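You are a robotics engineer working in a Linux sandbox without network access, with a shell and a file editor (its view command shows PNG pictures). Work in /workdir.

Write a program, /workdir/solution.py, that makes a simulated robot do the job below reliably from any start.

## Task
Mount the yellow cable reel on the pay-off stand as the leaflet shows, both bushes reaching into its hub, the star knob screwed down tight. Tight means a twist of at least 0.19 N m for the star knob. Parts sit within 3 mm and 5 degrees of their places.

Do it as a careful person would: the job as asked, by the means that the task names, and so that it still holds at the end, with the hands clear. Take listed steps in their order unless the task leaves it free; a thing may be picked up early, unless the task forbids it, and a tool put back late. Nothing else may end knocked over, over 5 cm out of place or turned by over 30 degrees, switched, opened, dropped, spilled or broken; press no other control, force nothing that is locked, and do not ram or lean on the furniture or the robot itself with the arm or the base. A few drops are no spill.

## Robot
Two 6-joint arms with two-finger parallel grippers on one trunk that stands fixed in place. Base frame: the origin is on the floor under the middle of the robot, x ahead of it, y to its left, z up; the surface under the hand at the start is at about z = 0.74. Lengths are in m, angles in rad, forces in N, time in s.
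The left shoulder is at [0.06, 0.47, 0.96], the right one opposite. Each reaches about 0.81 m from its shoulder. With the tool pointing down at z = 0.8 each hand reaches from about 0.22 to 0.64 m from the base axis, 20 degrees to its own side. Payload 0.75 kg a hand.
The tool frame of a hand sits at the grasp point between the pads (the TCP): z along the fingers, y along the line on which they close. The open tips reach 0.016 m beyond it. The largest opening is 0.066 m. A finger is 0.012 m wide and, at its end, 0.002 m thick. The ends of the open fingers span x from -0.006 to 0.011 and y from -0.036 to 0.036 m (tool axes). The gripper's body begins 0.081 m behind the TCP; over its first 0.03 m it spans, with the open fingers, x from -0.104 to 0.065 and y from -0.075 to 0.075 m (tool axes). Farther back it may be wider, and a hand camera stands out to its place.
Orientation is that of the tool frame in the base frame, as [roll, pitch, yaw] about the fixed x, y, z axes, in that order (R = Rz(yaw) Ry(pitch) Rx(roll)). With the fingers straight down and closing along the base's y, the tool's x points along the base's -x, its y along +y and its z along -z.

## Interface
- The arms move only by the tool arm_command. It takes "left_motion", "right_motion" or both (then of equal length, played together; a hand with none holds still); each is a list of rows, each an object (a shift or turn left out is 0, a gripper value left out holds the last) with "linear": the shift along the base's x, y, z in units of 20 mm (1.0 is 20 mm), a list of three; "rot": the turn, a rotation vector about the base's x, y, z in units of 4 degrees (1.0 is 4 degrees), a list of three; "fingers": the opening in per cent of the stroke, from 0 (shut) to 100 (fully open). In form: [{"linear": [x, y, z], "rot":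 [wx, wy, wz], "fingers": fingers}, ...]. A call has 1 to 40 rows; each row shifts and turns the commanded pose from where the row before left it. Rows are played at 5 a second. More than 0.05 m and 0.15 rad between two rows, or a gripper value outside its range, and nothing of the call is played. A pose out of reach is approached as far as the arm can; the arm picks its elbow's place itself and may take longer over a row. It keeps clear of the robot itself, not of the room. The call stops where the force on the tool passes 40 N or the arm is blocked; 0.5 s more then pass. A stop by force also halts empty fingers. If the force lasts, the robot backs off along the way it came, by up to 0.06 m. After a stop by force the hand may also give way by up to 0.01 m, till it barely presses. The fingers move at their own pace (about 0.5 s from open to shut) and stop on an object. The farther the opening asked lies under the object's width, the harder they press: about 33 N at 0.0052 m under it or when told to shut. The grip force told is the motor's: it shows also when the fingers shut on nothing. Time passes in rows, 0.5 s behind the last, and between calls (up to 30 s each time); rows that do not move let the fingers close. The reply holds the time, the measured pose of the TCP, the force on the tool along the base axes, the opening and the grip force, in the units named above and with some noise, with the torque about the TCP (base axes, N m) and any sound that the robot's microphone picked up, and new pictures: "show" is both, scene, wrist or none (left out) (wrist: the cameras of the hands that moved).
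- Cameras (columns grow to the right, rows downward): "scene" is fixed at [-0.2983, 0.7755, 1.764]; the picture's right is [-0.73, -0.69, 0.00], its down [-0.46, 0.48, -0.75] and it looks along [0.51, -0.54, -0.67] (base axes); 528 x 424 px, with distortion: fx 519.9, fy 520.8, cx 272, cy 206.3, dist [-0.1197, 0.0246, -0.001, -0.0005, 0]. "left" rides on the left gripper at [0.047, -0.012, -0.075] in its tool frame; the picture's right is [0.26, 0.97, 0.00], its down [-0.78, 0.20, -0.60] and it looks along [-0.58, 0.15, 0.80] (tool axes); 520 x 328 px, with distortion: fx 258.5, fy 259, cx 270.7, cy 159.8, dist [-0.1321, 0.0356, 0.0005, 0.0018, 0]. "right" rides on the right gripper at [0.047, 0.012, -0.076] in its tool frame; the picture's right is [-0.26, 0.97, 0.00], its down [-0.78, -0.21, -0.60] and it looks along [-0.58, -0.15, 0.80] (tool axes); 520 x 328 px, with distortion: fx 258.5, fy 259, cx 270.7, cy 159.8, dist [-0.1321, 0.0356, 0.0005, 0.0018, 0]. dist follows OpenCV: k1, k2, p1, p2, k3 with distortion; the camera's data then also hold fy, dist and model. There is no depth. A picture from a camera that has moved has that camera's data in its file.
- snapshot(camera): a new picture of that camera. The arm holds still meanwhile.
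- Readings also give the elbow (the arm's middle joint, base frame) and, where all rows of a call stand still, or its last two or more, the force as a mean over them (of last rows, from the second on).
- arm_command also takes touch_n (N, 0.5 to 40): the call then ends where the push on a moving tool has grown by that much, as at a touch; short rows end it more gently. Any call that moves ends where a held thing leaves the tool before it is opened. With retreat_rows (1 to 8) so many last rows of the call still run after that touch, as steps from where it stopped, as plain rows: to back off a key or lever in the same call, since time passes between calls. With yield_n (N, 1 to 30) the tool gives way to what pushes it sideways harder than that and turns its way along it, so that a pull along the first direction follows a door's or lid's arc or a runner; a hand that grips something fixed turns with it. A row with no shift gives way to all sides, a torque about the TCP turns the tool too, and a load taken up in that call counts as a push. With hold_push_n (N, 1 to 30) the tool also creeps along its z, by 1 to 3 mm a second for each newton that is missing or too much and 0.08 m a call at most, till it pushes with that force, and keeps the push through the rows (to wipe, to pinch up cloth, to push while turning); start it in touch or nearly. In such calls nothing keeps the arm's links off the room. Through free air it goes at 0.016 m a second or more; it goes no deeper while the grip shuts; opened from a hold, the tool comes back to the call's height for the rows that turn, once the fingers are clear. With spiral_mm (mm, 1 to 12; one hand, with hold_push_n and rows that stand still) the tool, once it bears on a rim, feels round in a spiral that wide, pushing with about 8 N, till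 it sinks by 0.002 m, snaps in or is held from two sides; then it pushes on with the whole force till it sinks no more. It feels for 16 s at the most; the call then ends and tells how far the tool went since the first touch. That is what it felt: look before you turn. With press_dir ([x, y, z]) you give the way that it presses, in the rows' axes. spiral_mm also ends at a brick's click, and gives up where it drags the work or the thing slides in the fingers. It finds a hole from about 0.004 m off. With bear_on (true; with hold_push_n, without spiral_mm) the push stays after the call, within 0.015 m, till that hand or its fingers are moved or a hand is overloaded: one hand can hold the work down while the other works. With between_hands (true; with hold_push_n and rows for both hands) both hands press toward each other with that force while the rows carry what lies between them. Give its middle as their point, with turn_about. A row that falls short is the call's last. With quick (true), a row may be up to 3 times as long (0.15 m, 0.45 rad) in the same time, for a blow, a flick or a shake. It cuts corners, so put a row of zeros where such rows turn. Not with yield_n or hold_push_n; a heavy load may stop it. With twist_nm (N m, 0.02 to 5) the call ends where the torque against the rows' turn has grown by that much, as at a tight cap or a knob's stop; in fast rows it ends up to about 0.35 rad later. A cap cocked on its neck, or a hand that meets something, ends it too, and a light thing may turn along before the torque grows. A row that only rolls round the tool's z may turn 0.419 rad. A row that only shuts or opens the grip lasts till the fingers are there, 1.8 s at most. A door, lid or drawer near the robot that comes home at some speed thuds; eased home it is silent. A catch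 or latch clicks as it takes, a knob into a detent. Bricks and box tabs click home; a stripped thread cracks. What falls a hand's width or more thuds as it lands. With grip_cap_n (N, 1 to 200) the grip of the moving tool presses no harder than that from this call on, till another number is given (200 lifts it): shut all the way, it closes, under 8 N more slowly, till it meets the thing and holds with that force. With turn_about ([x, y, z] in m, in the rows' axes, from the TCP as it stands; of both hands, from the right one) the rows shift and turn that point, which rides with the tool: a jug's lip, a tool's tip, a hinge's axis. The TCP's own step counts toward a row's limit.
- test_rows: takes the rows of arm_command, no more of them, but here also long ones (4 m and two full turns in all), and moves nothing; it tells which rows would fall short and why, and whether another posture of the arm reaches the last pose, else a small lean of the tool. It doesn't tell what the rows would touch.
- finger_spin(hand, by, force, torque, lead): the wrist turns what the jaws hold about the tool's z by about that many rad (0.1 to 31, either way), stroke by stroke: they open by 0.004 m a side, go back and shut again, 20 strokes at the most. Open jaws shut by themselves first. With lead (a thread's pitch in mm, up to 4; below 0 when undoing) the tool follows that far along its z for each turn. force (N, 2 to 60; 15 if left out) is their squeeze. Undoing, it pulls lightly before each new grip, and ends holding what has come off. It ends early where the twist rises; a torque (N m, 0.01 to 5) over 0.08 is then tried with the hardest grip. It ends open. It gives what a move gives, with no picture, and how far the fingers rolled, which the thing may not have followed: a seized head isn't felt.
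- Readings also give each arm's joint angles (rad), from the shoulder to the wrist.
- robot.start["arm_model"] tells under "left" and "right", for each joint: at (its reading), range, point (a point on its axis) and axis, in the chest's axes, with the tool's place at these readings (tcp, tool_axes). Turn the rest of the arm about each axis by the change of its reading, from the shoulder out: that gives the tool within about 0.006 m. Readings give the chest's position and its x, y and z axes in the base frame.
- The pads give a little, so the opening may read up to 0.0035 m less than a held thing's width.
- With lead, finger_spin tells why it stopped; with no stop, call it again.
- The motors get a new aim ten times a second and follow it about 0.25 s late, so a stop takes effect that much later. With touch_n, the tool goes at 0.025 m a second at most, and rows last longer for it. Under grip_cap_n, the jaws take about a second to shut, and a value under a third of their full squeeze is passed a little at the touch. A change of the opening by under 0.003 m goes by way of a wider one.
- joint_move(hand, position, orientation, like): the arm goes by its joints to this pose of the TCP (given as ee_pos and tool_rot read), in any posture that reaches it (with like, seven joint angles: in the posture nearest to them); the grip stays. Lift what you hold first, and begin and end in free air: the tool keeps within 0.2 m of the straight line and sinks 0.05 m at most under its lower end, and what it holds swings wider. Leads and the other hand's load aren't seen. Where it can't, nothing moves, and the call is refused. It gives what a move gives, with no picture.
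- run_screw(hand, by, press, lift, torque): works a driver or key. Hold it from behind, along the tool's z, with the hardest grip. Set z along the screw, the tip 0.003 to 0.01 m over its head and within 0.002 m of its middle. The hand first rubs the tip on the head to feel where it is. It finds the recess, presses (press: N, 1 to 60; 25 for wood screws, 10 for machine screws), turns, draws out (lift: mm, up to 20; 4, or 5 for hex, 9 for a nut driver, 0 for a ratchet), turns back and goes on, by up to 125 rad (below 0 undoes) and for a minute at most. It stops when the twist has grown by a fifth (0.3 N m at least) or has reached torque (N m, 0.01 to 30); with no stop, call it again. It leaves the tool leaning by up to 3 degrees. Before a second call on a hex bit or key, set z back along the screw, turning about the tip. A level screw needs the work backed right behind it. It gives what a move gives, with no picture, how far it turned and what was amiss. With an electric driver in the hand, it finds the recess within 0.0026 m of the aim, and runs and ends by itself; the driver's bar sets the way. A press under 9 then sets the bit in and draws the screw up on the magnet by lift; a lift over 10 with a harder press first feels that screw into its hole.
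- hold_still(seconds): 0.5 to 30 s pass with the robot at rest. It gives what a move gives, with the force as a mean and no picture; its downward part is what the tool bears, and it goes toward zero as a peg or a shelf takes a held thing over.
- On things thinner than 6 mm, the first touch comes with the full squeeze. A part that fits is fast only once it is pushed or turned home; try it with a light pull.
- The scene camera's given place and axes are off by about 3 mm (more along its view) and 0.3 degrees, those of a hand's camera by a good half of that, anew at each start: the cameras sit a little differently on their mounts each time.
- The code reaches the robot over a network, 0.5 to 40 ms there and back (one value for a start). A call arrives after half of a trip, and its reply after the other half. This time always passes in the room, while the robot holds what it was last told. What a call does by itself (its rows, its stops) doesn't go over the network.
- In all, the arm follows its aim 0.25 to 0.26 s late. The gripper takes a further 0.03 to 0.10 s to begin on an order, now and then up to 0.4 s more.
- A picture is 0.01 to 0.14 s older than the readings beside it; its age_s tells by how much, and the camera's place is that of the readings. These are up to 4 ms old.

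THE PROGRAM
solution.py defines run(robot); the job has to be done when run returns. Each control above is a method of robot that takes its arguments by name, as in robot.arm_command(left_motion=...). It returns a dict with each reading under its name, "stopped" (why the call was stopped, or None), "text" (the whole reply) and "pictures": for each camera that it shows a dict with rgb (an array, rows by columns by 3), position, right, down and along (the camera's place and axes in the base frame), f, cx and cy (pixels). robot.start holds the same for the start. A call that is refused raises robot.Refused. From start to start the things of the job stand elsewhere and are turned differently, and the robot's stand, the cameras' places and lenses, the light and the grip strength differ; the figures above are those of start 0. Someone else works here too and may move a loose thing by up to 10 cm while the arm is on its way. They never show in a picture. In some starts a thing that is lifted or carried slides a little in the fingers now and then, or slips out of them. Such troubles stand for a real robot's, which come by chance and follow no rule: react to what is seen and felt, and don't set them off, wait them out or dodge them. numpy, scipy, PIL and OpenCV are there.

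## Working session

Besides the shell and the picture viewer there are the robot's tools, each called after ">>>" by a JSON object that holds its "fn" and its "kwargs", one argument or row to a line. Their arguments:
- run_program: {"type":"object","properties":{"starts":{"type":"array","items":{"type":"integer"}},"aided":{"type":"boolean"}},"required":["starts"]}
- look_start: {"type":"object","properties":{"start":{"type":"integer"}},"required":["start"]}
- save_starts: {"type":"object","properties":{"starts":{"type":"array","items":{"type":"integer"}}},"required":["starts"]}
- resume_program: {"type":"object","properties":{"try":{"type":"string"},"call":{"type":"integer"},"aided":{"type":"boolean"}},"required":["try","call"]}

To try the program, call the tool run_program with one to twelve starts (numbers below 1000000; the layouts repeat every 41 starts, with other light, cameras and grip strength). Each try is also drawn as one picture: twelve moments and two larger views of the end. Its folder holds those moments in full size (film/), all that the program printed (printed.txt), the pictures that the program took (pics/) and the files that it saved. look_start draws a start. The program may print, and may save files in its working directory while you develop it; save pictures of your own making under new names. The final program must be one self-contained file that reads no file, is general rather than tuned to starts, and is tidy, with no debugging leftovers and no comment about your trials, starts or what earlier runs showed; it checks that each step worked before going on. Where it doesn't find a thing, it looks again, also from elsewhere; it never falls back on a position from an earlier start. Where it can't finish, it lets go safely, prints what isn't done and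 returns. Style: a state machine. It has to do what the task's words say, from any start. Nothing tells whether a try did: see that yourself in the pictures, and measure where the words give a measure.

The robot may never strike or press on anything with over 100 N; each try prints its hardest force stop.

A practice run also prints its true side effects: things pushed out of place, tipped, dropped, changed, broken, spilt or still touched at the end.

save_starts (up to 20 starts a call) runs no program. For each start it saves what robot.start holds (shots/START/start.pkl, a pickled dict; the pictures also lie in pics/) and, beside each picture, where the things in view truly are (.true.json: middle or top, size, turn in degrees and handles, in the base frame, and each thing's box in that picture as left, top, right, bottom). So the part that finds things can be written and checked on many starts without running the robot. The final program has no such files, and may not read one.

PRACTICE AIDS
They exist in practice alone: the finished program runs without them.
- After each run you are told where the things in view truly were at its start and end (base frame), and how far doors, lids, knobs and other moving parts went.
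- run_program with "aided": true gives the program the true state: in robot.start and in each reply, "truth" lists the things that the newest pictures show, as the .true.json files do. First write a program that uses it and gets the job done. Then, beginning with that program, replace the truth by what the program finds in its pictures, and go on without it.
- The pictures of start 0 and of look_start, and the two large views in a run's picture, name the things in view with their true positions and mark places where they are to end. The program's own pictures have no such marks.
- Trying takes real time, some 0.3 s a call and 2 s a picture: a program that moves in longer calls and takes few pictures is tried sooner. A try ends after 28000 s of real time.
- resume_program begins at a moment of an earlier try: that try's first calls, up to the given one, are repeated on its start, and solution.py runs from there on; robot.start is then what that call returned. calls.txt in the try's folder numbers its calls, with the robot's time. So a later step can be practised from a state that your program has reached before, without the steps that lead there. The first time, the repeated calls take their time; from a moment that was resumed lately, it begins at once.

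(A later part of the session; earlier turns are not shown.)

View /workdir/view/a.png

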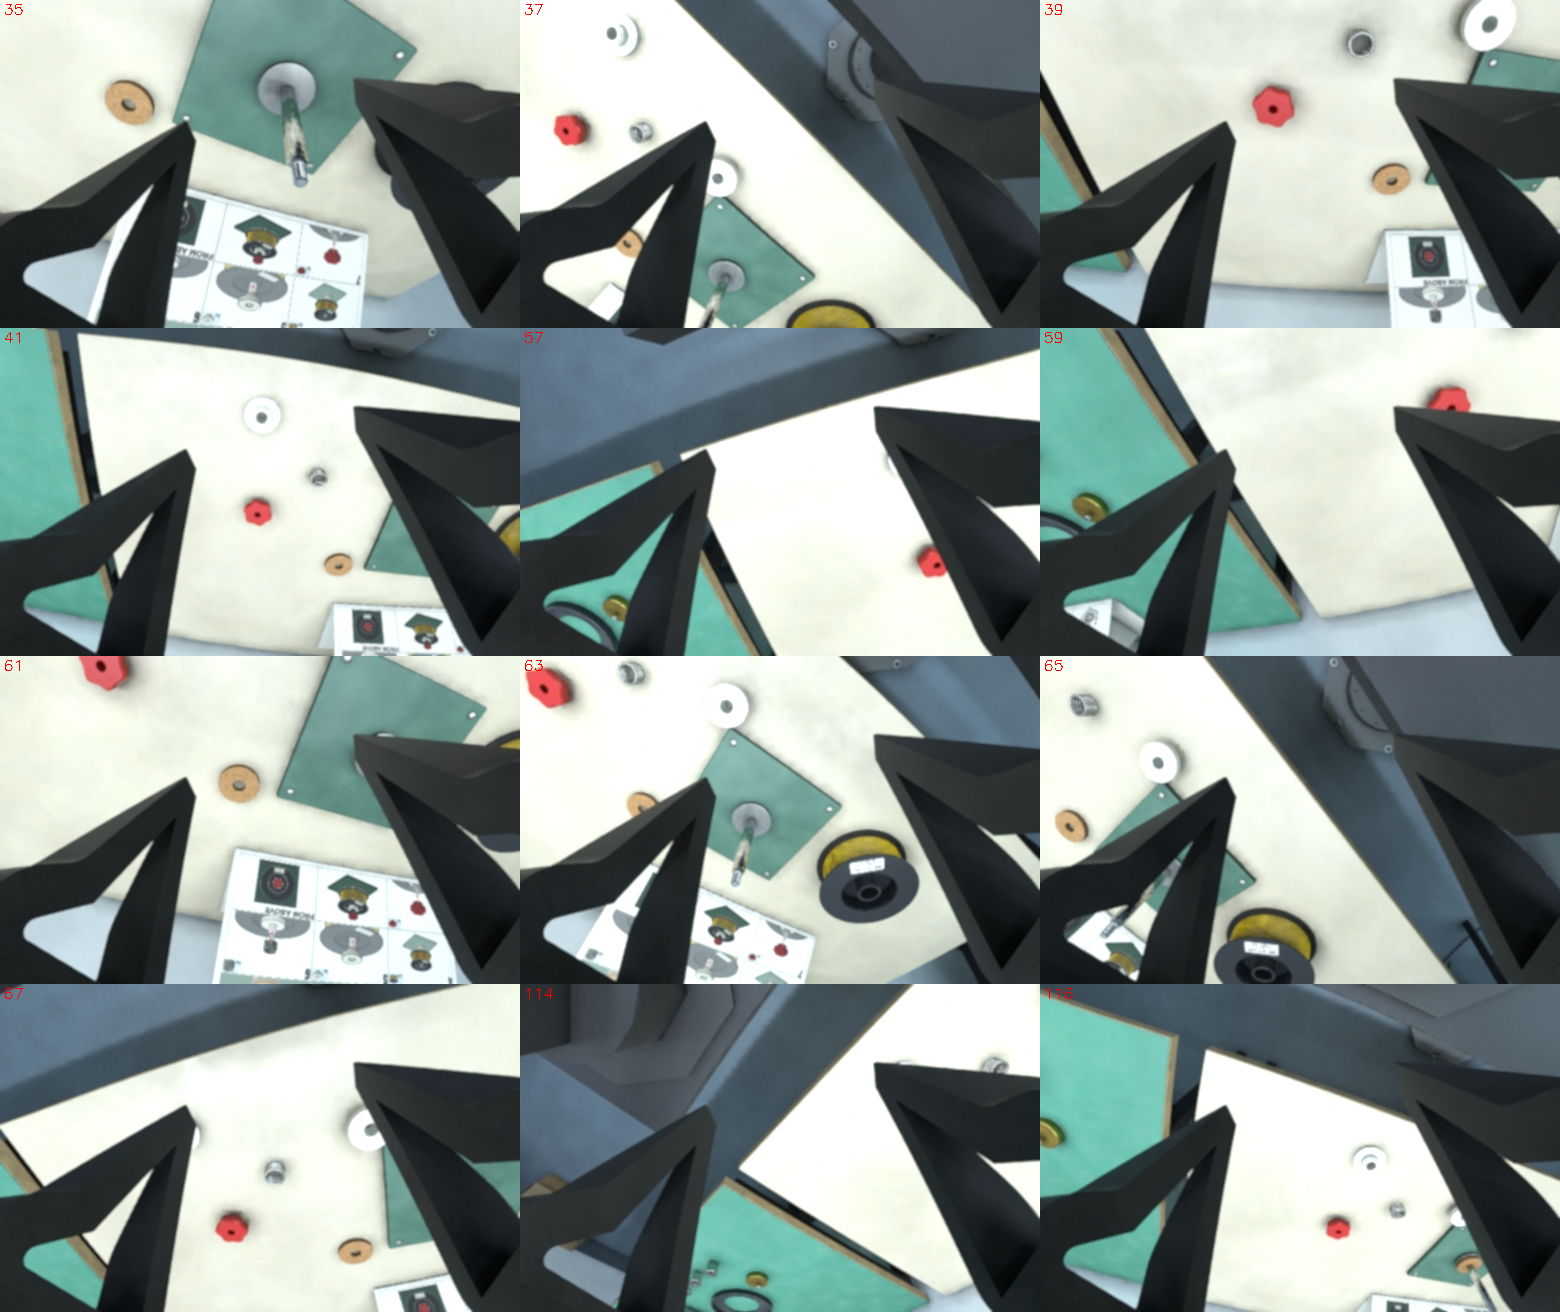

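```bash
cd /workdir; wc -l src/*; cat src/40_find.py
```

```text
   106 src/10_base.py
   196 src/20_view.py
   186 src/30_shapes.py
   267 src/40_find.py
   269 src/50_arm.py
   439 src/60_plan.py
   624 src/70_job.py
  2087 total

# ---------------------------------------------------------------- finding things

CELL = 2.5 * MM
MAP_X, MAP_Y = np.arange(0.10, 0.90 - CELL / 2, CELL), np.arange(-0.70, 0.70 - CELL / 2, CELL)


def level_grid(xs, ys, height):
    return np.stack(np.meshgrid(xs, ys, [TABLE_Z + height], indexing="ij"), -1)[:, :, 0]


def ramp(value, zero, one):
    return np.clip((value - zero) / (one - zero), 0, 1)


def materials(view):
    """How much each pixel looks like each material, judged by its tint against the table's."""
    red, green, blue = cv2.split(np.log(view.rgb + 8))
    tints = cv2.merge([red - green, blue - green, (red + green + blue) / 3])
    probes = level_grid(np.arange(0.2, 0.66, 0.015), np.arange(-0.5, 0.5, 0.015), 0.0)
    columns, rows = view.project(probes[view.shows(probes)]).astype(int).T
    samples = tints[rows, columns]
    if len(samples) < 40:
        return None
    bright = samples[samples[:, 2] > np.percentile(samples[:, 2], 85) - 0.35]
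    warm = bright[bright[:, 0] - bright[:, 1] > np.percentile(bright[:, 0] - bright[:, 1], 75) - 0.05]
    red, blue, light = cv2.split(tints - np.median(warm, 0))
    plain = ramp(np.abs(red + 0.04), 0.17, 0.11)
    glare = ramp(view.rgb.min(2), 244, 251)
    return {"table": ramp(np.hypot(red, blue), 0.07, 0.04) * ramp(light, -0.6, -0.4),
            "green": ramp(red, -0.14, -0.22) * ramp(light, -0.1, -0.25),
            "cork": ramp(blue, -0.09, -0.17) * ramp(red, 0.06, 0.14) * ramp(red, 0.5, 0.35),
            "red": ramp(red, 0.3, 0.5) * ramp(blue, -0.15, -0.05),
            "white": np.maximum(ramp(blue - red, 0.04, 0.09) * ramp(light, -0.35, -0.15) * plain, glare),
            "steel": ramp(light, -0.1, -0.4) * ramp(blue - red, 0.0, 0.04) * plain,
            "black": ramp(light, -0.45, -0.7) * ramp(blue, 0.03, 0.09) * plain}


class Map:
    """The materials in some pictures, each laid onto the level plane where it is expected over a floor."""
    heights = {"table": 0, "green": 10, "cork": 9, "red": 22, "white": 16, "steel": 12, "black": 64}

    def __init__(self, views, floor=0.0):
        self.floor = floor
        shape = (len(MAP_X), len(MAP_Y))
        sums = {name: np.zeros((*shape, 2), np.float32) for name in self.heights}
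        coarse = [axis.reshape(-1, 4).mean(1) for axis in (MAP_X, MAP_Y)]
        for view in views:
            found, clear = materials(view), view.clear_pixels()
            for name, share in (found or {}).items():
                points = level_grid(*coarse, floor + self.heights[name] * MM)
                sight = view.eye - points
                sharpness = (0.3 * sight[..., 2] / (sight * sight).sum(-1)) ** 3
                pixels = cv2.resize(view.project(points).astype(np.float32), shape[::-1])
                sharpness = cv2.resize(sharpness.astype(np.float32), shape[::-1])
                laid = cv2.remap(cv2.merge([share * clear, clear]), pixels, None, cv2.INTER_LINEAR)
                sums[name] += laid * sharpness[..., None]
        self.share = {name: both[..., 0] / (both[..., 1] + 0.003) for name, both in sums.items()}
        self.seen = {name: both[..., 1] / (both[..., 1] + 0.003) for name, both in sums.items()}
        self.ground = np.minimum(self.share["table"] + self.share["green"], 1)

    @staticmethod
    def mean(layer, region, reach):
        """For each cell, the layer's mean over the offsets (x, y) at which region holds."""
        ticks = np.arange(-round(reach / CELL), round(reach / CELL) + 1) * CELL
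        kernel = region(*np.meshgrid(ticks, ticks, indexing="ij")).astype(np.float32)
        return cv2.filter2D(layer, -1, kernel / kernel.sum(), borderType=cv2.BORDER_CONSTANT)

    def ring_mean(self, layer, inner, outer):
        return self.mean(layer, lambda x, y: (np.hypot(x, y) >= inner) & (np.hypot(x, y) <= outer), outer)

    def box_mean(self, layer, yaw, xs, ys):
        """The mean over a turned box that spans xs and, on either side, ys."""
        def region(x, y):
            along, across = x * np.cos(yaw) + y * np.sin(yaw), np.abs(y * np.cos(yaw) - x * np.sin(yaw))
            return (along >= xs[0]) & (along <= xs[1]) & (across >= ys[0]) & (across <= ys[1])
        return self.mean(layer, region, np.hypot(np.abs(xs).max(), ys[1]))

    def peak(self, score, yaw=0.0):
        i, j = np.unravel_index(score.argmax(), score.shape)
        return score[i, j], upright([MAP_X[i], MAP_Y[j], TABLE_Z + self.floor], yaw)

    def stand(self):
        """The rough pose of the green square plate, or None."""
        evidence = 2 * self.share["green"] - self.seen["green"]

        def best_at(yaw):
            inner, outer = Stand.half, Stand.half + 0.03
            fill, whole = (self.box_mean(evidence, yaw, (-half, half), (0, half)) for half in (inner, outer))
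            spill = (whole * outer ** 2 - fill * inner ** 2) / (outer ** 2 - inner ** 2)
            return self.peak(np.minimum(fill, -1.5 * spill) + 0.3 * (fill - spill), yaw)

        score, pose = max(map(best_at, np.arange(-45, 45, 7.5) * DEG), key=lambda found: found[0])
        return pose if score > 0.55 else None

    def leaflet(self):
        """The pose of the leaflet, from the table in front of it and beside it, or None."""
        def best_at(yaw):
            front = self.box_mean(self.ground, yaw, (-0.03, 0), (0, Leaflet.half))
            foot = self.box_mean(self.ground, yaw, (0, 0.03), (0, Leaflet.half))
            sides = self.box_mean(self.ground, yaw, (0, 0.03), (Leaflet.half, Leaflet.half + 0.03))
            paper = self.box_mean(self.share["white"], yaw, (0, 0.05), (0, Leaflet.half))
            return self.peak((front - foot + 0.6 * sides) * ramp(paper, 0.1, 0.3), yaw)

        pose = upright([0, 0, 0])
        for turns in (np.arange(-36, 37, 6), np.arange(-3, 4, 1.5)):
            score, pose = max(map(best_at, yaw_of(pose) + turns * DEG), key=lambda found: found[0])
        return pose if score > 0.7 else None

    def table_top(self):
        """The cells within the outline of the table, as far as it was seen."""
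        bare = cv2.morphologyEx((self.share["table"] > 0.7).astype(np.uint8), cv2.MORPH_OPEN, np.ones((5, 5)))
        outlines = cv2.findContours(bare, cv2.RETR_EXTERNAL, cv2.CHAIN_APPROX_SIMPLE)[0]
        large = [outline for outline in outlines if cv2.contourArea(outline) * CELL ** 2 > 0.03]
        if large:
            cv2.fillConvexPoly(bare, cv2.convexHull(np.vstack(large)), 2)
        return cv2.erode((bare == 2).astype(np.uint8), np.ones((9, 9))) > 0

    def spots(self, body, free, alone=True):
        """The likeliest poses of a body among the free cells, with their scores; alone: with ground round it."""
        share = self.share[body.material]
        around = 1.3 * body.radius + np.array([3, 10]) * MM
        score = self.ring_mean(share, *body.face) - self.ring_mean(share, *around)
        ground = self.ring_mean(self.ground, *around) / (self.ring_mean(self.seen["table"], *around) + 0.01)
        score, spots = score * free * (ramp(ground, 0.2, 0.7) if alone else 1), []
        for _ in range(3):
            spots.append(self.peak(score))
            score = score * (level_distance(level_grid(MAP_X, MAP_Y, 0.0), spots[-1][1][:3, 3]) > 1.5 * body.radius)
        return spots


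def locate(view, body, guess, reach):
    """Fit a body that stands within reach of the guess; if it looks large, its height and tilt too."""
    pose = search(view, body, guess, reach)
    if reach > 8 * MM:
        pose = search(view, body, pose, 3 * MM)
    fit = align(view, body, pose, body.spread(0.3, 3, 3, 1.5), (2, 1.5, 1.5))
    if fit.support < 0.8 and body.radius > 0.12 * np.linalg.norm(pose[:3, 3] - view.eye):
        others = [align(view, body, start, body.spread(2, 5, 5, 4), (12, 8, 5, 3, 2, 1.5, 1.5))
                  for start in (fit.pose, guess)]
        fit = max(fit, *others, key=lambda fit: fit.support * (fit.count > 20))
    return fit


def confirm(views, body, guess):
    """The body's pose near the guess and its outline's support, from the three best views of it."""
    rim = apply(guess, ring(body.radius, body.height, 12)[0])
    worth = [view.shows(rim).mean() ** 3 / np.linalg.norm(view.eye - guess[:3, 3]) for view in views]
    fits = [locate(views[k], body, guess, 4 * MM + 0.36 * body.radius)
            for k in np.argsort(worth)[::-1][:3] if worth[k] > 0.5 * max(worth)]
    if not fits:
        return guess, 0.0
    return max(fits, key=lambda fit: fit.count).pose, np.mean([fit.support for fit in fits])


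def attitudes(body):
    """Turns that sample how a body may lie; one on its side points toward the robot."""
    for tilt in np.arange(0, 91, 18) * DEG:
        count = int(20 * np.sin(tilt)) + 1
        for toward, yaw in product(np.arange(count) * 2 * np.pi / count, np.arange(0, body.symmetry + 1e-9, 0.27)):
            if tilt < 80 * DEG or np.cos(toward) < 0.01:
                yield rotation(heading(toward + np.pi / 2) * tilt) @ rotation(UP * yaw)


def merged(fits, guess):
    """The pose on which fits in several views agree."""
    floor = np.diag(np.r_[[1 * DEG] * 3, [0.7 * MM] * 3] ** 2)
    weights = [np.linalg.inv(np.linalg.inv(fit.information + np.eye(6) * 10) + floor) for fit in fits]
    pull = sum(weight @ step_between(guess, fit.pose) for weight, fit in zip(weights, fits))
    return nudged(guess, np.linalg.solve(sum(weights), pull))


def fit_in_space(views, body, place):
    """The pose of a body that lies anyhow with its middle near this place, and its outline's support."""
    def best_shift(pose, reach, step):
        ticks = np.arange(-reach, reach + step / 2, step)
        shifts = np.stack(np.meshgrid(ticks, ticks, ticks), -1).reshape(-1, 3)
        score = sum(edge_scores(view, body, pose, shifts, step) for view in views)
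        return score.max(), nudged(pose, np.r_[0, 0, 0, shifts[score.argmax()]])

    def about(middle, axes):
        return make_pose(middle - axes[:, 2] * body.height / 2, axes)

    def refined(pose):
        for spans in ((5, 3, 2), (3, 2, 1.5), (2, 1.5)):
            fits = [align(view, body, pose, [6 * DEG] * 3 + [2 * MM] * 3, spans) for view in views]
            pose = merged(fits, pose)
        fits = [align(view, body, pose, [0.5 * DEG] * 3 + [0.5 * MM] * 3, (2, 1.5)) for view in views]
        return pose, np.mean([fit.support for fit in fits])

    middle = body.middle(best_shift(about(place, np.eye(3)), 21 * MM, 3 * MM)[1])
    guesses = sorted((best_shift(about(middle, axes), 7.5 * MM, 2.5 * MM) for axes in attitudes(body)),
                     key=lambda guess: -guess[0])
    return max((refined(pose) for _, pose in guesses[:4]), key=lambda found: found[1])


def fit_stand(view, guess, bare=True, rough=False, hidden=None):
    """The stand's pose as it appears in this picture, or None."""
    spread = [(1.5 if bare else 0.3) * DEG] * 3 + [6 * MM] * 3
    wide = [6 * DEG] * 3 + [0.03] * 3 if rough else spread
    fit = align(view, Stand(bare, GREEN), guess, wide, (20, 14, 9, 6, 4, 2.5) if rough else (8, 5, 3), hidden)
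    if fit.support > 0.45:
        start = fit.pose if bare else nudged(guess, np.r_[0, 0, 0, fit.position - guess[:3, 3]])
        fit = align(view, Stand(bare, GREEN - 0.7 * BRIGHT), start, spread, (3, 2, 1.5, 1.5), hidden)
    return fit if fit.support > 0.55 and fit.count > 40 else None


def spring_seated(view, seat):
    """Whether both low flanks of the spring cover the smooth face of the bush in this pose."""
    toward = np.arctan2(*(view.eye - seat[:3, 3])[1::-1])

    def brightness(turns, radius, heights):
        points = seat[:3, 3] + heading(toward + turns * DEG)[:, None] * radius + UP * heights[:, None] * MM
        return view.colours(view.project(points)).mean(2)

    flanks = [brightness(side * np.arange(55, 91, 5), 12.5 * MM, np.arange(1, 6.0)) for side in (1, -1)]
    faces = [brightness(side * np.arange(40, 101, 10), 20 * MM, np.zeros(1)) for side in (1, -1)]
    return all(np.abs(flank / np.median(face) - 1).mean() > 0.1 for flank, face in zip(flanks, faces))


class Calibration:
    """The stand's pose and both arms' errors, fitted to all sightings of the stand."""
    floor = np.diag(np.r_[[0.15 * DEG] * 3, [0.3 * MM] * 3] ** 2)

    def __init__(self, arms):
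        self.arms, self.stand, self.sightings = arms, None, []

    def count(self, arm):
        return sum(sighting[0] is arm for sighting in self.sightings)

    def add(self, view, fit):
        """Take in a sighting and fit anew."""
        if self.stand is None:
            self.stand = upright([*fit.position[:2], TABLE_Z], yaw_of(fit.pose))
        turn = yaw_of(self.stand) - yaw_of(fit.pose)
        seen = fit.pose @ upright([0, 0, 0], turn - wrapped(turn, np.pi / 2))
        spread = np.linalg.inv(fit.information + np.eye(6) * 10) + self.floor
        weight = np.linalg.cholesky(np.linalg.inv(spread)).T
        self.sightings.append((view.arm, view.joints, view.pose, seen, weight))
        self.refit()

    def refit(self):
        """Gauss-Newton steps over the stand's place and turn and the errors of both arms."""
        size = len(ERROR_SPREAD)

        def miss(sighting, x):
            arm, joints, assumed, seen, weight = sighting
            stand = nudged(self.stand, np.r_[0, 0, x[2], x[:2], 0])
            camera = arm.camera_at(joints, arm.errors + x[3:])
            return weight @ step_between(seen, assumed @ inverse(camera) @ stand)

        prior = np.r_[1, 1, 1, np.tile(1 / ERROR_SPREAD ** 2, len(self.arms))]
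        for _ in range(3):
            normal = np.diag(prior)
            pull = -prior * np.concatenate([np.zeros(3)] + [arm.errors for arm in self.arms])
            for sighting in self.sightings:
                now = miss(sighting, np.zeros(3 + size))
                slopes = np.array([miss(sighting, e * 1e-6) - now for e in np.eye(3 + size)]).T / 1e-6
                own = np.r_[0:3, 3 + size * self.arms.index(sighting[0]) + np.arange(size)]
                trust = 1 / np.sqrt(1 + now @ now / 30)
                normal[np.ix_(own, own)] += trust * slopes.T @ slopes
                pull[own] -= trust * slopes.T @ now
            step = np.linalg.solve(normal, pull)
            self.stand = nudged(self.stand, np.r_[0, 0, step[2], step[:2], 0])
            for arm, change in zip(self.arms, step[3:].reshape(-1, size)):
                arm.errors = arm.errors + change
```

```bash
cd /workdir; cat src/60_plan.py
```

```text
# ---------------------------------------------------------------- the parts and the room round them

FINGER_TIP, PAD_MIDDLE, PAD_EDGE = 16 * MM, 3.7 * MM, 8.4 * MM
# The gripper's rail, motor and two camera housings: lowest and highest corners in the tool frame.
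HAND_BOXES = np.array([[(-35, -75, -111), (35, 75, -81)], [(-35, -35, -200), (40, 35, -111)],
                       [(-108, -26, -145), (-35, 26, -98)], [(30, -32, -100), (66, 32, -62)]]) * MM
# The platform that carries the arms.
PLATFORM_FRONT, PLATFORM_TOP = 0.185, 0.82


# How a body is gripped, in mm: how far behind their tips the fingers meet it, their lowest corner
# above its underside, their opening on it, and how wide they come.
HOLDS = {DISC: (4, 2.5, 54, 66), NECK_UP_BUSH: (6, 11.5, 27, 46), NECK_DOWN_BUSH: (6, 12, 51, 66),
         REEL: (10, 46, 37, 52), SPRING: (8, 6, 26.5, 46), KNOB: (8, 9, 45.5, 64), HUB_UP_KNOB: (6, 16.3, 29, 46)}
# A body that seems to tilt by less than this stands level.
LEVEL = 8 * DEG


class Part:
    """A part, with the height of its underside when mounted (mm) and its bodies: right way up, then upside down."""

    def __init__(self, name, seat, *bodies):
        self.name, self.seat, self.bodies = name, seat * MM, bodies
        self.mounted = False
        # From when it is lifted until it is set down or seen again, it may tumble.
        self.lifted = False
        self.lie(bodies[0], None)

    def lie(self, body, pose):
        self.body, self.pose = body, pose
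        self.depth, self.low, self.width, self.opening = np.array(HOLDS[body]) * MM

    @property
    def upside_down(self):
        return self.body is not self.bodies[0]

    def grasp(self, place, yaw, lean, pad=PAD_MIDDLE):
        """The tool's pose that grips the part when it stands level with its underside at this place."""
        axes = tool_axes(yaw, lean)
        position = place - axes @ [pad, 0, FINGER_TIP - self.depth]
        low = self.low + (6 * MM * ramp(lean, 35 * DEG, 45 * DEG) if self.body is REEL else 0)
        corner = PAD_EDGE if lean >= 0 else 2 * PAD_MIDDLE - PAD_EDGE
        position[2] = place[2] + low - (axes @ [corner, 0, FINGER_TIP])[2]
        return make_pose(position, axes)

    def grasp_in(self, pose, yaw, lean):
        """The grasp on the part in this pose; it tips with the part."""
        if tilt_of(pose) < LEVEL:
            return self.grasp(apply(pose, UP * self.low) - UP * self.low, yaw, lean)
        return tipping_of(pose) @ self.grasp(np.zeros(3), yaw, lean)

    def backed_off(self, grasp):
        """The pose behind a grasp from which the hand's camera sees the whole part."""
        return grasp @ make_pose([0, 0, -35 * MM - 0.45 * self.body.radius])


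def make_parts():
    """The parts in the leaflet's order."""
    return [Part("cork disc", 20, DISC), Part("lower bush", 29, NECK_UP_BUSH, NECK_DOWN_BUSH),
            Part("reel", 39, REEL), Part("upper bush", 91, NECK_DOWN_BUSH, NECK_UP_BUSH),
            Part("spring", 115, SPRING), Part("star knob", 138, KNOB, HUB_UP_KNOB)]


def box_surface(low, high, spacing=12 * MM):
    ticks = [np.linspace(a, b, int((b - a) / spacing) + 2) for a, b in zip(low, high)]
    grid = np.stack(np.meshgrid(*ticks), -1).reshape(-1, 3)
    return grid[np.any(np.isclose(grid, low) | np.isclose(grid, high), 1)]


HAND_BODY = np.vstack([box_surface(*box) for box in HAND_BOXES])


def finger_points(opening):
    """Points on both fingers in the tool frame."""
    points = []
    for back in np.array([0, 4, 8, 14, 22, 32, 44, 56, 70, 82, 94]) * MM:
        taper = min(back, 62 * MM)
        for x in np.linspace(-1 * MM - 0.36 * taper, PAD_EDGE + 0.43 * taper, 3):
            for y in (opening / 2, opening / 2 + 2.8 * MM + 0.43 * back):
                points += [(x, y, FINGER_TIP - back), (x, -y, FINGER_TIP - back)]
    return np.array(points)


class Room:
    """What stands on the table, as far as it is known."""

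    def __init__(self, calibration, parts):
        self.calibration, self.parts = calibration, parts
        self.leaflet, self.table_top = None, None
        # Places where putting a part down did not work.
        self.barred = []

    @property
    def stand(self):
        return self.calibration.stand

    @property
    def foot(self):
        return self.stand[:3, 3]

    def on_spindle(self, pose):
        return level_distance(pose[:3, 3], self.foot) < 12 * MM

    def distance(self, points, spare=None):
        """How far points are from the robot's platform and all on the table but the spared part."""
        gaps = [outside(points[..., 0] - PLATFORM_FRONT, points[..., 2] - PLATFORM_TOP)]
        if self.stand is not None:
            x, y, z = np.moveaxis(apply(inverse(self.stand), points), -1, 0)
            gaps += [outside(np.abs(x) - Stand.half, np.abs(y) - Stand.half, z - Stand.plate),
                     outside(np.hypot(x, y) - 30 * MM, z - Stand.collar),
                     outside(np.hypot(x, y) - 8 * MM, z - Stand.top)]
        for part in self.parts:
            if part.pose is not None and part is not spare:
                top = part.pose[2, 3] + part.body.height
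                gaps.append(outside(level_distance(points, part.pose[:3, 3]) - part.body.radius,
                                    points[..., 2] - top))
        if self.leaflet is not None:
            gaps.append(Leaflet.distance(apply(inverse(self.leaflet), points)))
        return np.min(gaps, 0)

    def clearance(self, arm, tool, opening, spare=None):
        """The gap round the fingers, the hand and the forearm; the last two get more room."""
        body, fingers = apply(tool, HAND_BODY), apply(tool, finger_points(opening))
        wrist = apply(tool, WRIST)
        forearm = np.linspace(wrist, (wrist + arm.chain.shoulder + 0.1 * UP) / 2, 12)
        return min(self.distance(body, spare).min() - 4 * MM, body[:, 2].min() - TABLE_Z - 4 * MM,
                   self.distance(forearm, spare).min() - 40 * MM, self.distance(fingers, spare).min())

    def take_in(self, views, sought):
        """Find those of the sought parts that stand level in these pictures; returns them."""
        for view in views:
            view.place()
        chart = Map(views)
        if self.leaflet is None:
            self.leaflet = chart.leaflet()
        self.table_top = chart.table_top() | (False if self.table_top is None else self.table_top)
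        cells = level_grid(MAP_X, MAP_Y, 5 * MM)
        free = self.table_top & (level_distance(cells, self.foot) > 40 * MM)
        if self.leaflet is not None:
            free &= Leaflet.distance(apply(inverse(self.leaflet), cells)) > 5 * MM
        found, loose = [], [part for part in self.parts if not part.mounted]
        for part in sorted(loose, key=lambda part: (part in sought, -part.body.radius)):
            pose = self.pick_out(chart, views, part.body, free) if part in sought else part.pose
            if pose is not None:
                part.pose = pose
                found += [part] * (part in sought)
                free &= level_distance(cells, pose[:3, 3]) > part.body.radius + 8 * MM
        return found

    def pick_out(self, chart, views, body, free):
        """The pose of a body whose colour and outline both show, or None."""
        rivals = [part.body for part in self.parts if part.body.material == body.material]
        for score, spot in chart.spots(body, free):
            if score < 0.25:
                break
            if np.abs(apply(inverse(self.stand), spot[:3, 3])[:2]).max() < Stand.half - 0.5 * body.radius:
                spot = raised(spot, Stand.plate)
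            fits = {rival: confirm(views, rival, spot) for rival in rivals}
            pose, support = fits[body]
            if support > 0.6 and support == max(fit[1] for fit in fits.values()):
                return upright([*pose[:2, 3], spot[2, 3]], yaw_of(pose))
        return None

    def likely_places(self, views, part):
        """Where a part's colour shows, on the table, the mounted reel or the spindle; the clearest first."""
        def clear(floor):
            return self.distance(level_grid(MAP_X, MAP_Y, floor + 15 * MM), part) > 3 * MM

        off_axis = level_distance(level_grid(MAP_X, MAP_Y, 0.0), self.foot)
        floors = {0.0: self.table_top & clear(0.0), Stand.shoulder: off_axis < 8 * MM}
        for top in [other.seat + REEL.height for other in self.parts if other.mounted and other.body is REEL]:
            floors[top] = (off_axis < REEL.radius + 10 * MM) & clear(top)
        spots = [spot for floor, free in floors.items()
                 for spot in Map(views, floor).spots(part.body, free, alone=False)]
        return [part.body.middle(spot) for score, spot in sorted(spots, key=lambda found: -found[0]) if score > 0.2]

    def make_out(self, views, part, place):
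        """Find how a part lies that has its middle near this place; tells whether it is there."""
        fits = {body: fit_in_space(views, body, place) for body in (part.bodies if part.lifted else [part.body])}
        body = max(fits, key=lambda body: fits[body][1] + 0.02 * (body is part.bodies[0]))
        pose, support = fits[body]
        if support < 0.55:
            return False
        if tilt_of(pose) < (3 * LEVEL if body is SPRING else LEVEL):
            pose = upright(body.middle(pose) - UP * body.height / 2, yaw_of(pose))
        for floor in (0.0, Stand.plate):
            if abs(body.lowest(pose) - floor) < 4 * MM:
                pose = raised(pose, floor - body.lowest(pose))
        part.lie(body, pose)
        part.lifted = False
        return True


# ---------------------------------------------------------------- planning

# The height at which things pass over the spindle.
CARRY = Stand.top + 26 * MM
FLANGE_OPENING = 43 * MM
LEANS = np.arange(0, 46, 5) * DEG
# The hand's lean on a part that it turns over, and the tilt at which it leaves it; the best first.
TURNS_OVER = np.array([(-48, 108), (55, 105), (-48, 105), (50, 100), (-45, 100), (45, 95)]) * DEG
# Least elbow bend at the spindle and elsewhere, least gap round the hand, and the greatest radius
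# at which the shoulder lifts the reel with an upright hand: first with ease, then at the limit.
Margins = namedtuple("Margins", "spindle_bend bend gap lift")
MARGINS = [Margins(48 * DEG, 36 * DEG, 3 * MM, 0.53), Margins(38 * DEG, 24 * DEG, 0.5 * MM, 0.55)]
Grip = namedtuple("Grip", "cost arm lean yaw")
# A part, its grip and, if it has to be put down for another grip, the pose and yaw for that.
Plan = namedtuple("Plan", "part grip stop stop_yaw")


def best_grip(room, arm, part, pose, lean, margins, taking=True):
    """The best grip at this lean for taking the part in this pose, or for leaving it there, or None."""
    place = pose[:3, 3]
    tipped = tilt_of(pose) > LEVEL
    if arm.radius(place) > 0.61 + 0.2 * (tipped or abs(np.sin(lean))):
        return None
    bearing = arm.bearing(place)
    turns = np.arange(-120, 121, 10) * DEG
    if taking and part.body is KNOB:
        turns = knob_grip_turn(pose, bearing) + np.arange(-4, 5) * 30 * DEG
    if taking and part.body is REEL and not room.on_spindle(pose):
        turns = turns[arm.radius(place) < margins.lift + 0.1 * np.sin(lean) * np.cos(turns)]
    options = []
    for turn in turns:
        tool = part.grasp_in(pose, bearing + turn, lean)
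        slant, roll = np.pi - tilt_of(tool), np.arcsin(min(abs(tool[2, 1]), 1.0))
        if slant > 62 * DEG or roll > 20 * DEG:
            continue
        if tipped and apply(tool, finger_points(part.opening))[:, 2].min() < TABLE_Z + 1 * MM:
            continue
        gap = min(room.clearance(arm, spot, part.opening, part) for spot in (tool, part.backed_off(tool)))
        if gap > margins.gap:
            cost = 30 * MM / min(gap, 15 * MM) + abs(turn) / (40 * DEG) + (slant + 2 * roll) / (10 * DEG)
            options.append((cost, turn, tool))
    for cost, turn, tool in sorted(options, key=lambda option: option[0]):
        ways = (tool, part.backed_off(tool), raised(tool, max(TABLE_Z + CARRY - place[2], 0)))
        if all(arm.reaches(way, margins.bend) for way in ways):
            return Grip(cost, arm, lean, bearing + turn)
    return None


def knob_grip_turn(pose, yaw):
    """The least turn from this yaw at which the fingers lie flat on the knob's lobes."""
    return wrapped(spin_of(pose) + 15 * DEG - yaw, 30 * DEG)


def cheapest(grips, count=3):
    """The cheapest of the first few grips that exist, or None."""
    return min(islice(filter(None, grips), count), key=lambda grip: grip.cost, default=None)


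def mounting_grip(room, arm, part, pose, margins):
    """The best grip with which this arm can take the part and bring it onto the spindle."""
    def reaches_spindle(lean):
        tools = [part.grasp(room.foot + UP * height, arm.bearing(room.foot), lean)
                 for height in (CARRY, max(part.seat, 50 * MM))]
        return all(arm.reaches(tool, margins.spindle_bend) for tool in tools)

    return cheapest(best_grip(room, arm, part, pose, lean, margins) for lean in LEANS if reaches_spindle(lean))


def free_places(room, part, arms, play=0.0):
    """Poses on the table where the part has room, with this play, and these arms have it handy; the best first."""
    edge = cv2.distanceTransform(np.pad(room.table_top, 1).astype(np.uint8), cv2.DIST_L2, 5)[1:-1, 1:-1]
    edge = edge * CELL - 2 * play
    places = level_grid(MAP_X, MAP_Y, 0.0)[::6, ::6][edge[::6, ::6] > max(0.45 * part.body.radius, 30 * MM)]
    gap = room.distance(places, part) - part.body.radius - play
    for place in room.barred:
        gap[level_distance(places, place) < 30 * MM] = 0
    cost = sum((np.abs(arm.radius(places) - 0.45) / 0.15) ** 2 for arm in arms) + 40 * MM / np.clip(gap, MM, 0.05)
    return [upright(places[k]) for k in np.argsort(cost) if gap[k] > 8 * MM][:36]


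def direct_plan(room, arms, part, margins):
    """The plan by which one arm takes the part and mounts it, or None."""
    if tilt_of(part.pose) > 35 * DEG:
        return None
    grip = cheapest(mounting_grip(room, arm, part, part.pose, margins) for arm in arms)
    return grip and Plan(part, grip, None, None)


def relay_plan(room, arms, part, margins):
    """The plan by which the part is first put down where it can be taken better, or None."""
    taker = min(arms, key=lambda arm: arm.radius(room.foot))
    leans = LEANS if tilt_of(part.pose) < LEVEL else np.r_[LEANS, -LEANS[1:]]
    for giver in sorted(arms, key=lambda arm: arm.radius(part.pose[:3, 3])):
        takes = list(filter(None, (best_grip(room, giver, part, part.pose, lean, margins) for lean in leans)))
        for place in free_places(room, part, (giver, taker)) if takes else ():
            for take in sorted(takes, key=lambda grip: grip.cost):
                put = best_grip(room, giver, part, place, take.lean, margins, taking=False)
                if put and mounting_grip(room, taker, part, place, margins):
                    return Plan(part, take, place, put.yaw)
                if put:
                    break
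    return None


def turning_plan(room, arms, part, margins):
    """The plan by which a part that lies upside down is tipped over its rim, or None."""
    def leaving(arm, place, yaw, lean, tilt):
        pose = make_pose(place[:3, 3], rotation(heading(yaw + np.pi / 2) * np.sign(lean) * tilt))
        pose = raised(pose, -part.body.lowest(pose))
        return pose, best_grip(room, arm, part, pose, lean, margins, taking=False)

    for (lean, tilt), arm in product(TURNS_OVER, arms):
        take = best_grip(room, arm, part, part.pose, lean, margins)
        places = free_places(room, part, [arm], play=30 * MM)[::3] if take else []
        for place, turn in product(places, np.array([90, -90, 60, -60, 30, -30, 0]) * DEG):
            yaw = arm.bearing(place[:3, 3]) + turn
            stop, put = leaving(arm, place, yaw, lean, tilt)
            # Should it stay on its rim, the hand has to get at it from the other side.
            if put and leaving(arm, place, yaw, -np.sign(lean) * 45 * DEG, 90 * DEG)[1]:
                return Plan(part, take, stop, put.yaw)
    return None


def shut_in(room, arms, reel):
    """The loose parts that no hand could take with ease once the reel is on the stand."""
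    now, reel.pose = reel.pose, raised(room.stand, reel.seat)
    parts = [part for part in room.parts if not part.mounted and part is not reel and part.pose is not None
             and not any(best_grip(room, arm, part, part.pose, lean, MARGINS[0]) for lean in LEANS for arm in arms)]
    reel.pose = now
    return parts


def make_plan(room, arms, part):
    """How to go on with the part that is next; a part that it would shut in is moved first."""
    early = shut_in(room, arms, part) if part.body is REEL and not room.on_spindle(part.pose) else []
    tries = [(relay_plan, other, margins) for other in early for margins in MARGINS]
    if part.upside_down:
        tries += [(kind, part, margins) for kind in (turning_plan, relay_plan) for margins in MARGINS]
    else:
        tries += [(kind, part, margins) for margins in MARGINS for kind in (direct_plan, relay_plan)]
    for kind, subject, margins in tries:
        plan = kind(room, arms, subject, margins)
        if plan:
            return plan
    raise Trouble(f"no hand can take the {part.name} where it lies")


def holding(held, pose, yaw):
    """The tool's pose, heading for yaw, that holds a part with the place and the axis of this pose."""
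    closing = held[1, :3]
    return tipping_of(pose) @ upright([0, 0, 0], yaw + np.arctan2(closing[0], closing[1])) @ inverse(held)


def viewpoint(arm, target, distance, turn, lean):
    """A tool pose, leaning no less than asked, that shows the target between the fingers."""
    for more in LEANS:
        axes = tool_axes(arm.bearing(target) + turn, lean + more)
        position = target - axes @ (np.array([-0.45, 0, 0.89]) * distance + [0.047, 0, -0.075])
        position[2] = max(position[2], TABLE_Z + CARRY + 20 * MM)
        if arm.reaches(make_pose(position, axes)):
            return make_pose(position, axes)
    return None


def swing(arm, start, goal, inward, speed):
    """Poses from start to goal round the arm's shoulder, drawn this far inward on the way."""
    def polar(pose):
        bearing = arm.bearing(pose[:3, 3])
        turn = wrapped(yaw_of(pose) + np.pi - bearing)
        lean = rotation(-UP * (bearing + turn)) @ pose[:3, :3]
        return np.array([bearing, arm.radius(pose[:3, 3]), pose[2, 3], turn]), lean

    (first, first_lean), (last, last_lean) = polar(start), polar(goal)
    change, tilt = last - first, rotation_vector(last_lean @ first_lean.T)
    length = np.linalg.norm(change[:3] * [max(first[1], last[1]), 1, 1]) + inward
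    count = int(max(length / (speed * ROW_TIME), np.hypot(change[0] + change[3], np.linalg.norm(tilt)) / PATH_TURN))
    path = []
    for share in np.linspace(0, 1, count + 2)[1:]:
        bearing, radius, height, turn = first + share * change
        position = arm.chain.shoulder + heading(bearing) * (radius - inward * np.sin(np.pi * share))
        axes = rotation(UP * (bearing + turn)) @ rotation(tilt * share) @ first_lean
        path.append(make_pose([*position[:2], height], axes))
    return path


def travel(room, arm, goal, part=None, held=None, speed=0.2):
    """Go up, across above everything, and down to the goal; an empty hand opens on the way."""
    def lifted(tool):
        underside = tool[2, 3] - 22 * MM if part is None else (tool @ held)[2, 3]
        return raised(tool, max(TABLE_Z + CARRY - underside, 0))

    def gap(path):
        gaps = [room.clearance(arm, tool, FULL_OPENING, part) for tool in path]
        if part is not None:
            rim = ring(part.body.radius, 0.0, 16)[0]
            gaps += [room.distance(apply(tool @ held, rim), part).min() for tool in path]
        return min(*gaps, 10 * MM)

    if lifted(arm.pose)[2, 3] > arm.pose[2, 3] + 5 * MM:
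        arm.rise(lifted(arm.pose), 0.12)
    if part is None and arm.opening < FULL_OPENING - 2 * MM:
        arm.grip(FULL_OPENING)
    step = step_between(arm.pose, lifted(goal))
    if np.linalg.norm(step[3:]) > 5 * MM or np.linalg.norm(step[:3]) > 2 * DEG:
        ways = [swing(arm, arm.pose, lifted(goal), inward, speed) for inward in (0, 0.05, 0.1, 0.15)]
        arm.follow(max(ways, key=gap))
    if goal[2, 3] < lifted(goal)[2, 3] - 5 * MM:
        arm.move(goal, 0.12)


def plan_flange_grasp(room, arms, reel):
    """An arm and its grasp across the mounted reel's upper flange, one finger in the reel's well."""
    options = product(LEANS, np.arange(-60, 61, 15) * DEG, (1, -1), arms)
    for lean, turn, side, arm in sorted(options, key=lambda option: 4 * option[0] + abs(option[1])):
        yaw = arm.bearing(room.foot) + turn
        axes = tool_axes(yaw, lean)
        place = room.foot + heading(yaw + side * np.pi / 2) * 64 * MM + UP * (reel.seat + reel.body.height - 7 * MM)
        grasp = make_pose(place - axes @ [PAD_MIDDLE, 0, FINGER_TIP], axes)
        if (arm.reaches(grasp, 44 * DEG) and arm.reaches(raised(grasp, 0.09))
                and room.clearance(arm, grasp, FLANGE_OPENING, reel) > 0.5 * MM):
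            return arm, grasp
    raise Trouble("no hand can take the reel by its flange")


Strokes = namedtuple("Strokes", "arm lean half")


def knob_grasp(knob, strokes, centre, turn):
    """The grasp on the knob at a turn from the arm's bearing; an upright hand rolls on its axis."""
    yaw = strokes.arm.bearing(centre) + turn
    return knob.grasp(centre, yaw, strokes.lean, PAD_MIDDLE if strokes.lean else 0.0)


def plan_strokes(room, arms, knob):
    """The arm, its lean and its stroke to either side for turning the knob: wide and upright."""
    options = [Strokes(arm, lean, half * DEG) for arm in sorted(arms, key=lambda arm: arm.radius(room.foot))
               for lean in LEANS for half in (120, 90, 75, 60, 45, 30)]
    for strokes in sorted(options, key=lambda strokes: 240 * DEG / strokes.half + strokes.lean / (10 * DEG)):
        tools = [knob_grasp(knob, strokes, room.foot + UP * (knob.seat + 5 * MM), turn)
                 for turn in np.linspace(-strokes.half, strokes.half, 9)]
        if all(strokes.arm.reaches(tool, 36 * DEG) and room.clearance(strokes.arm, tool, FULL_OPENING, knob) > 2 * MM
               for tool in tools):
            return strokes
    raise Trouble("no hand can turn the star knob")
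```

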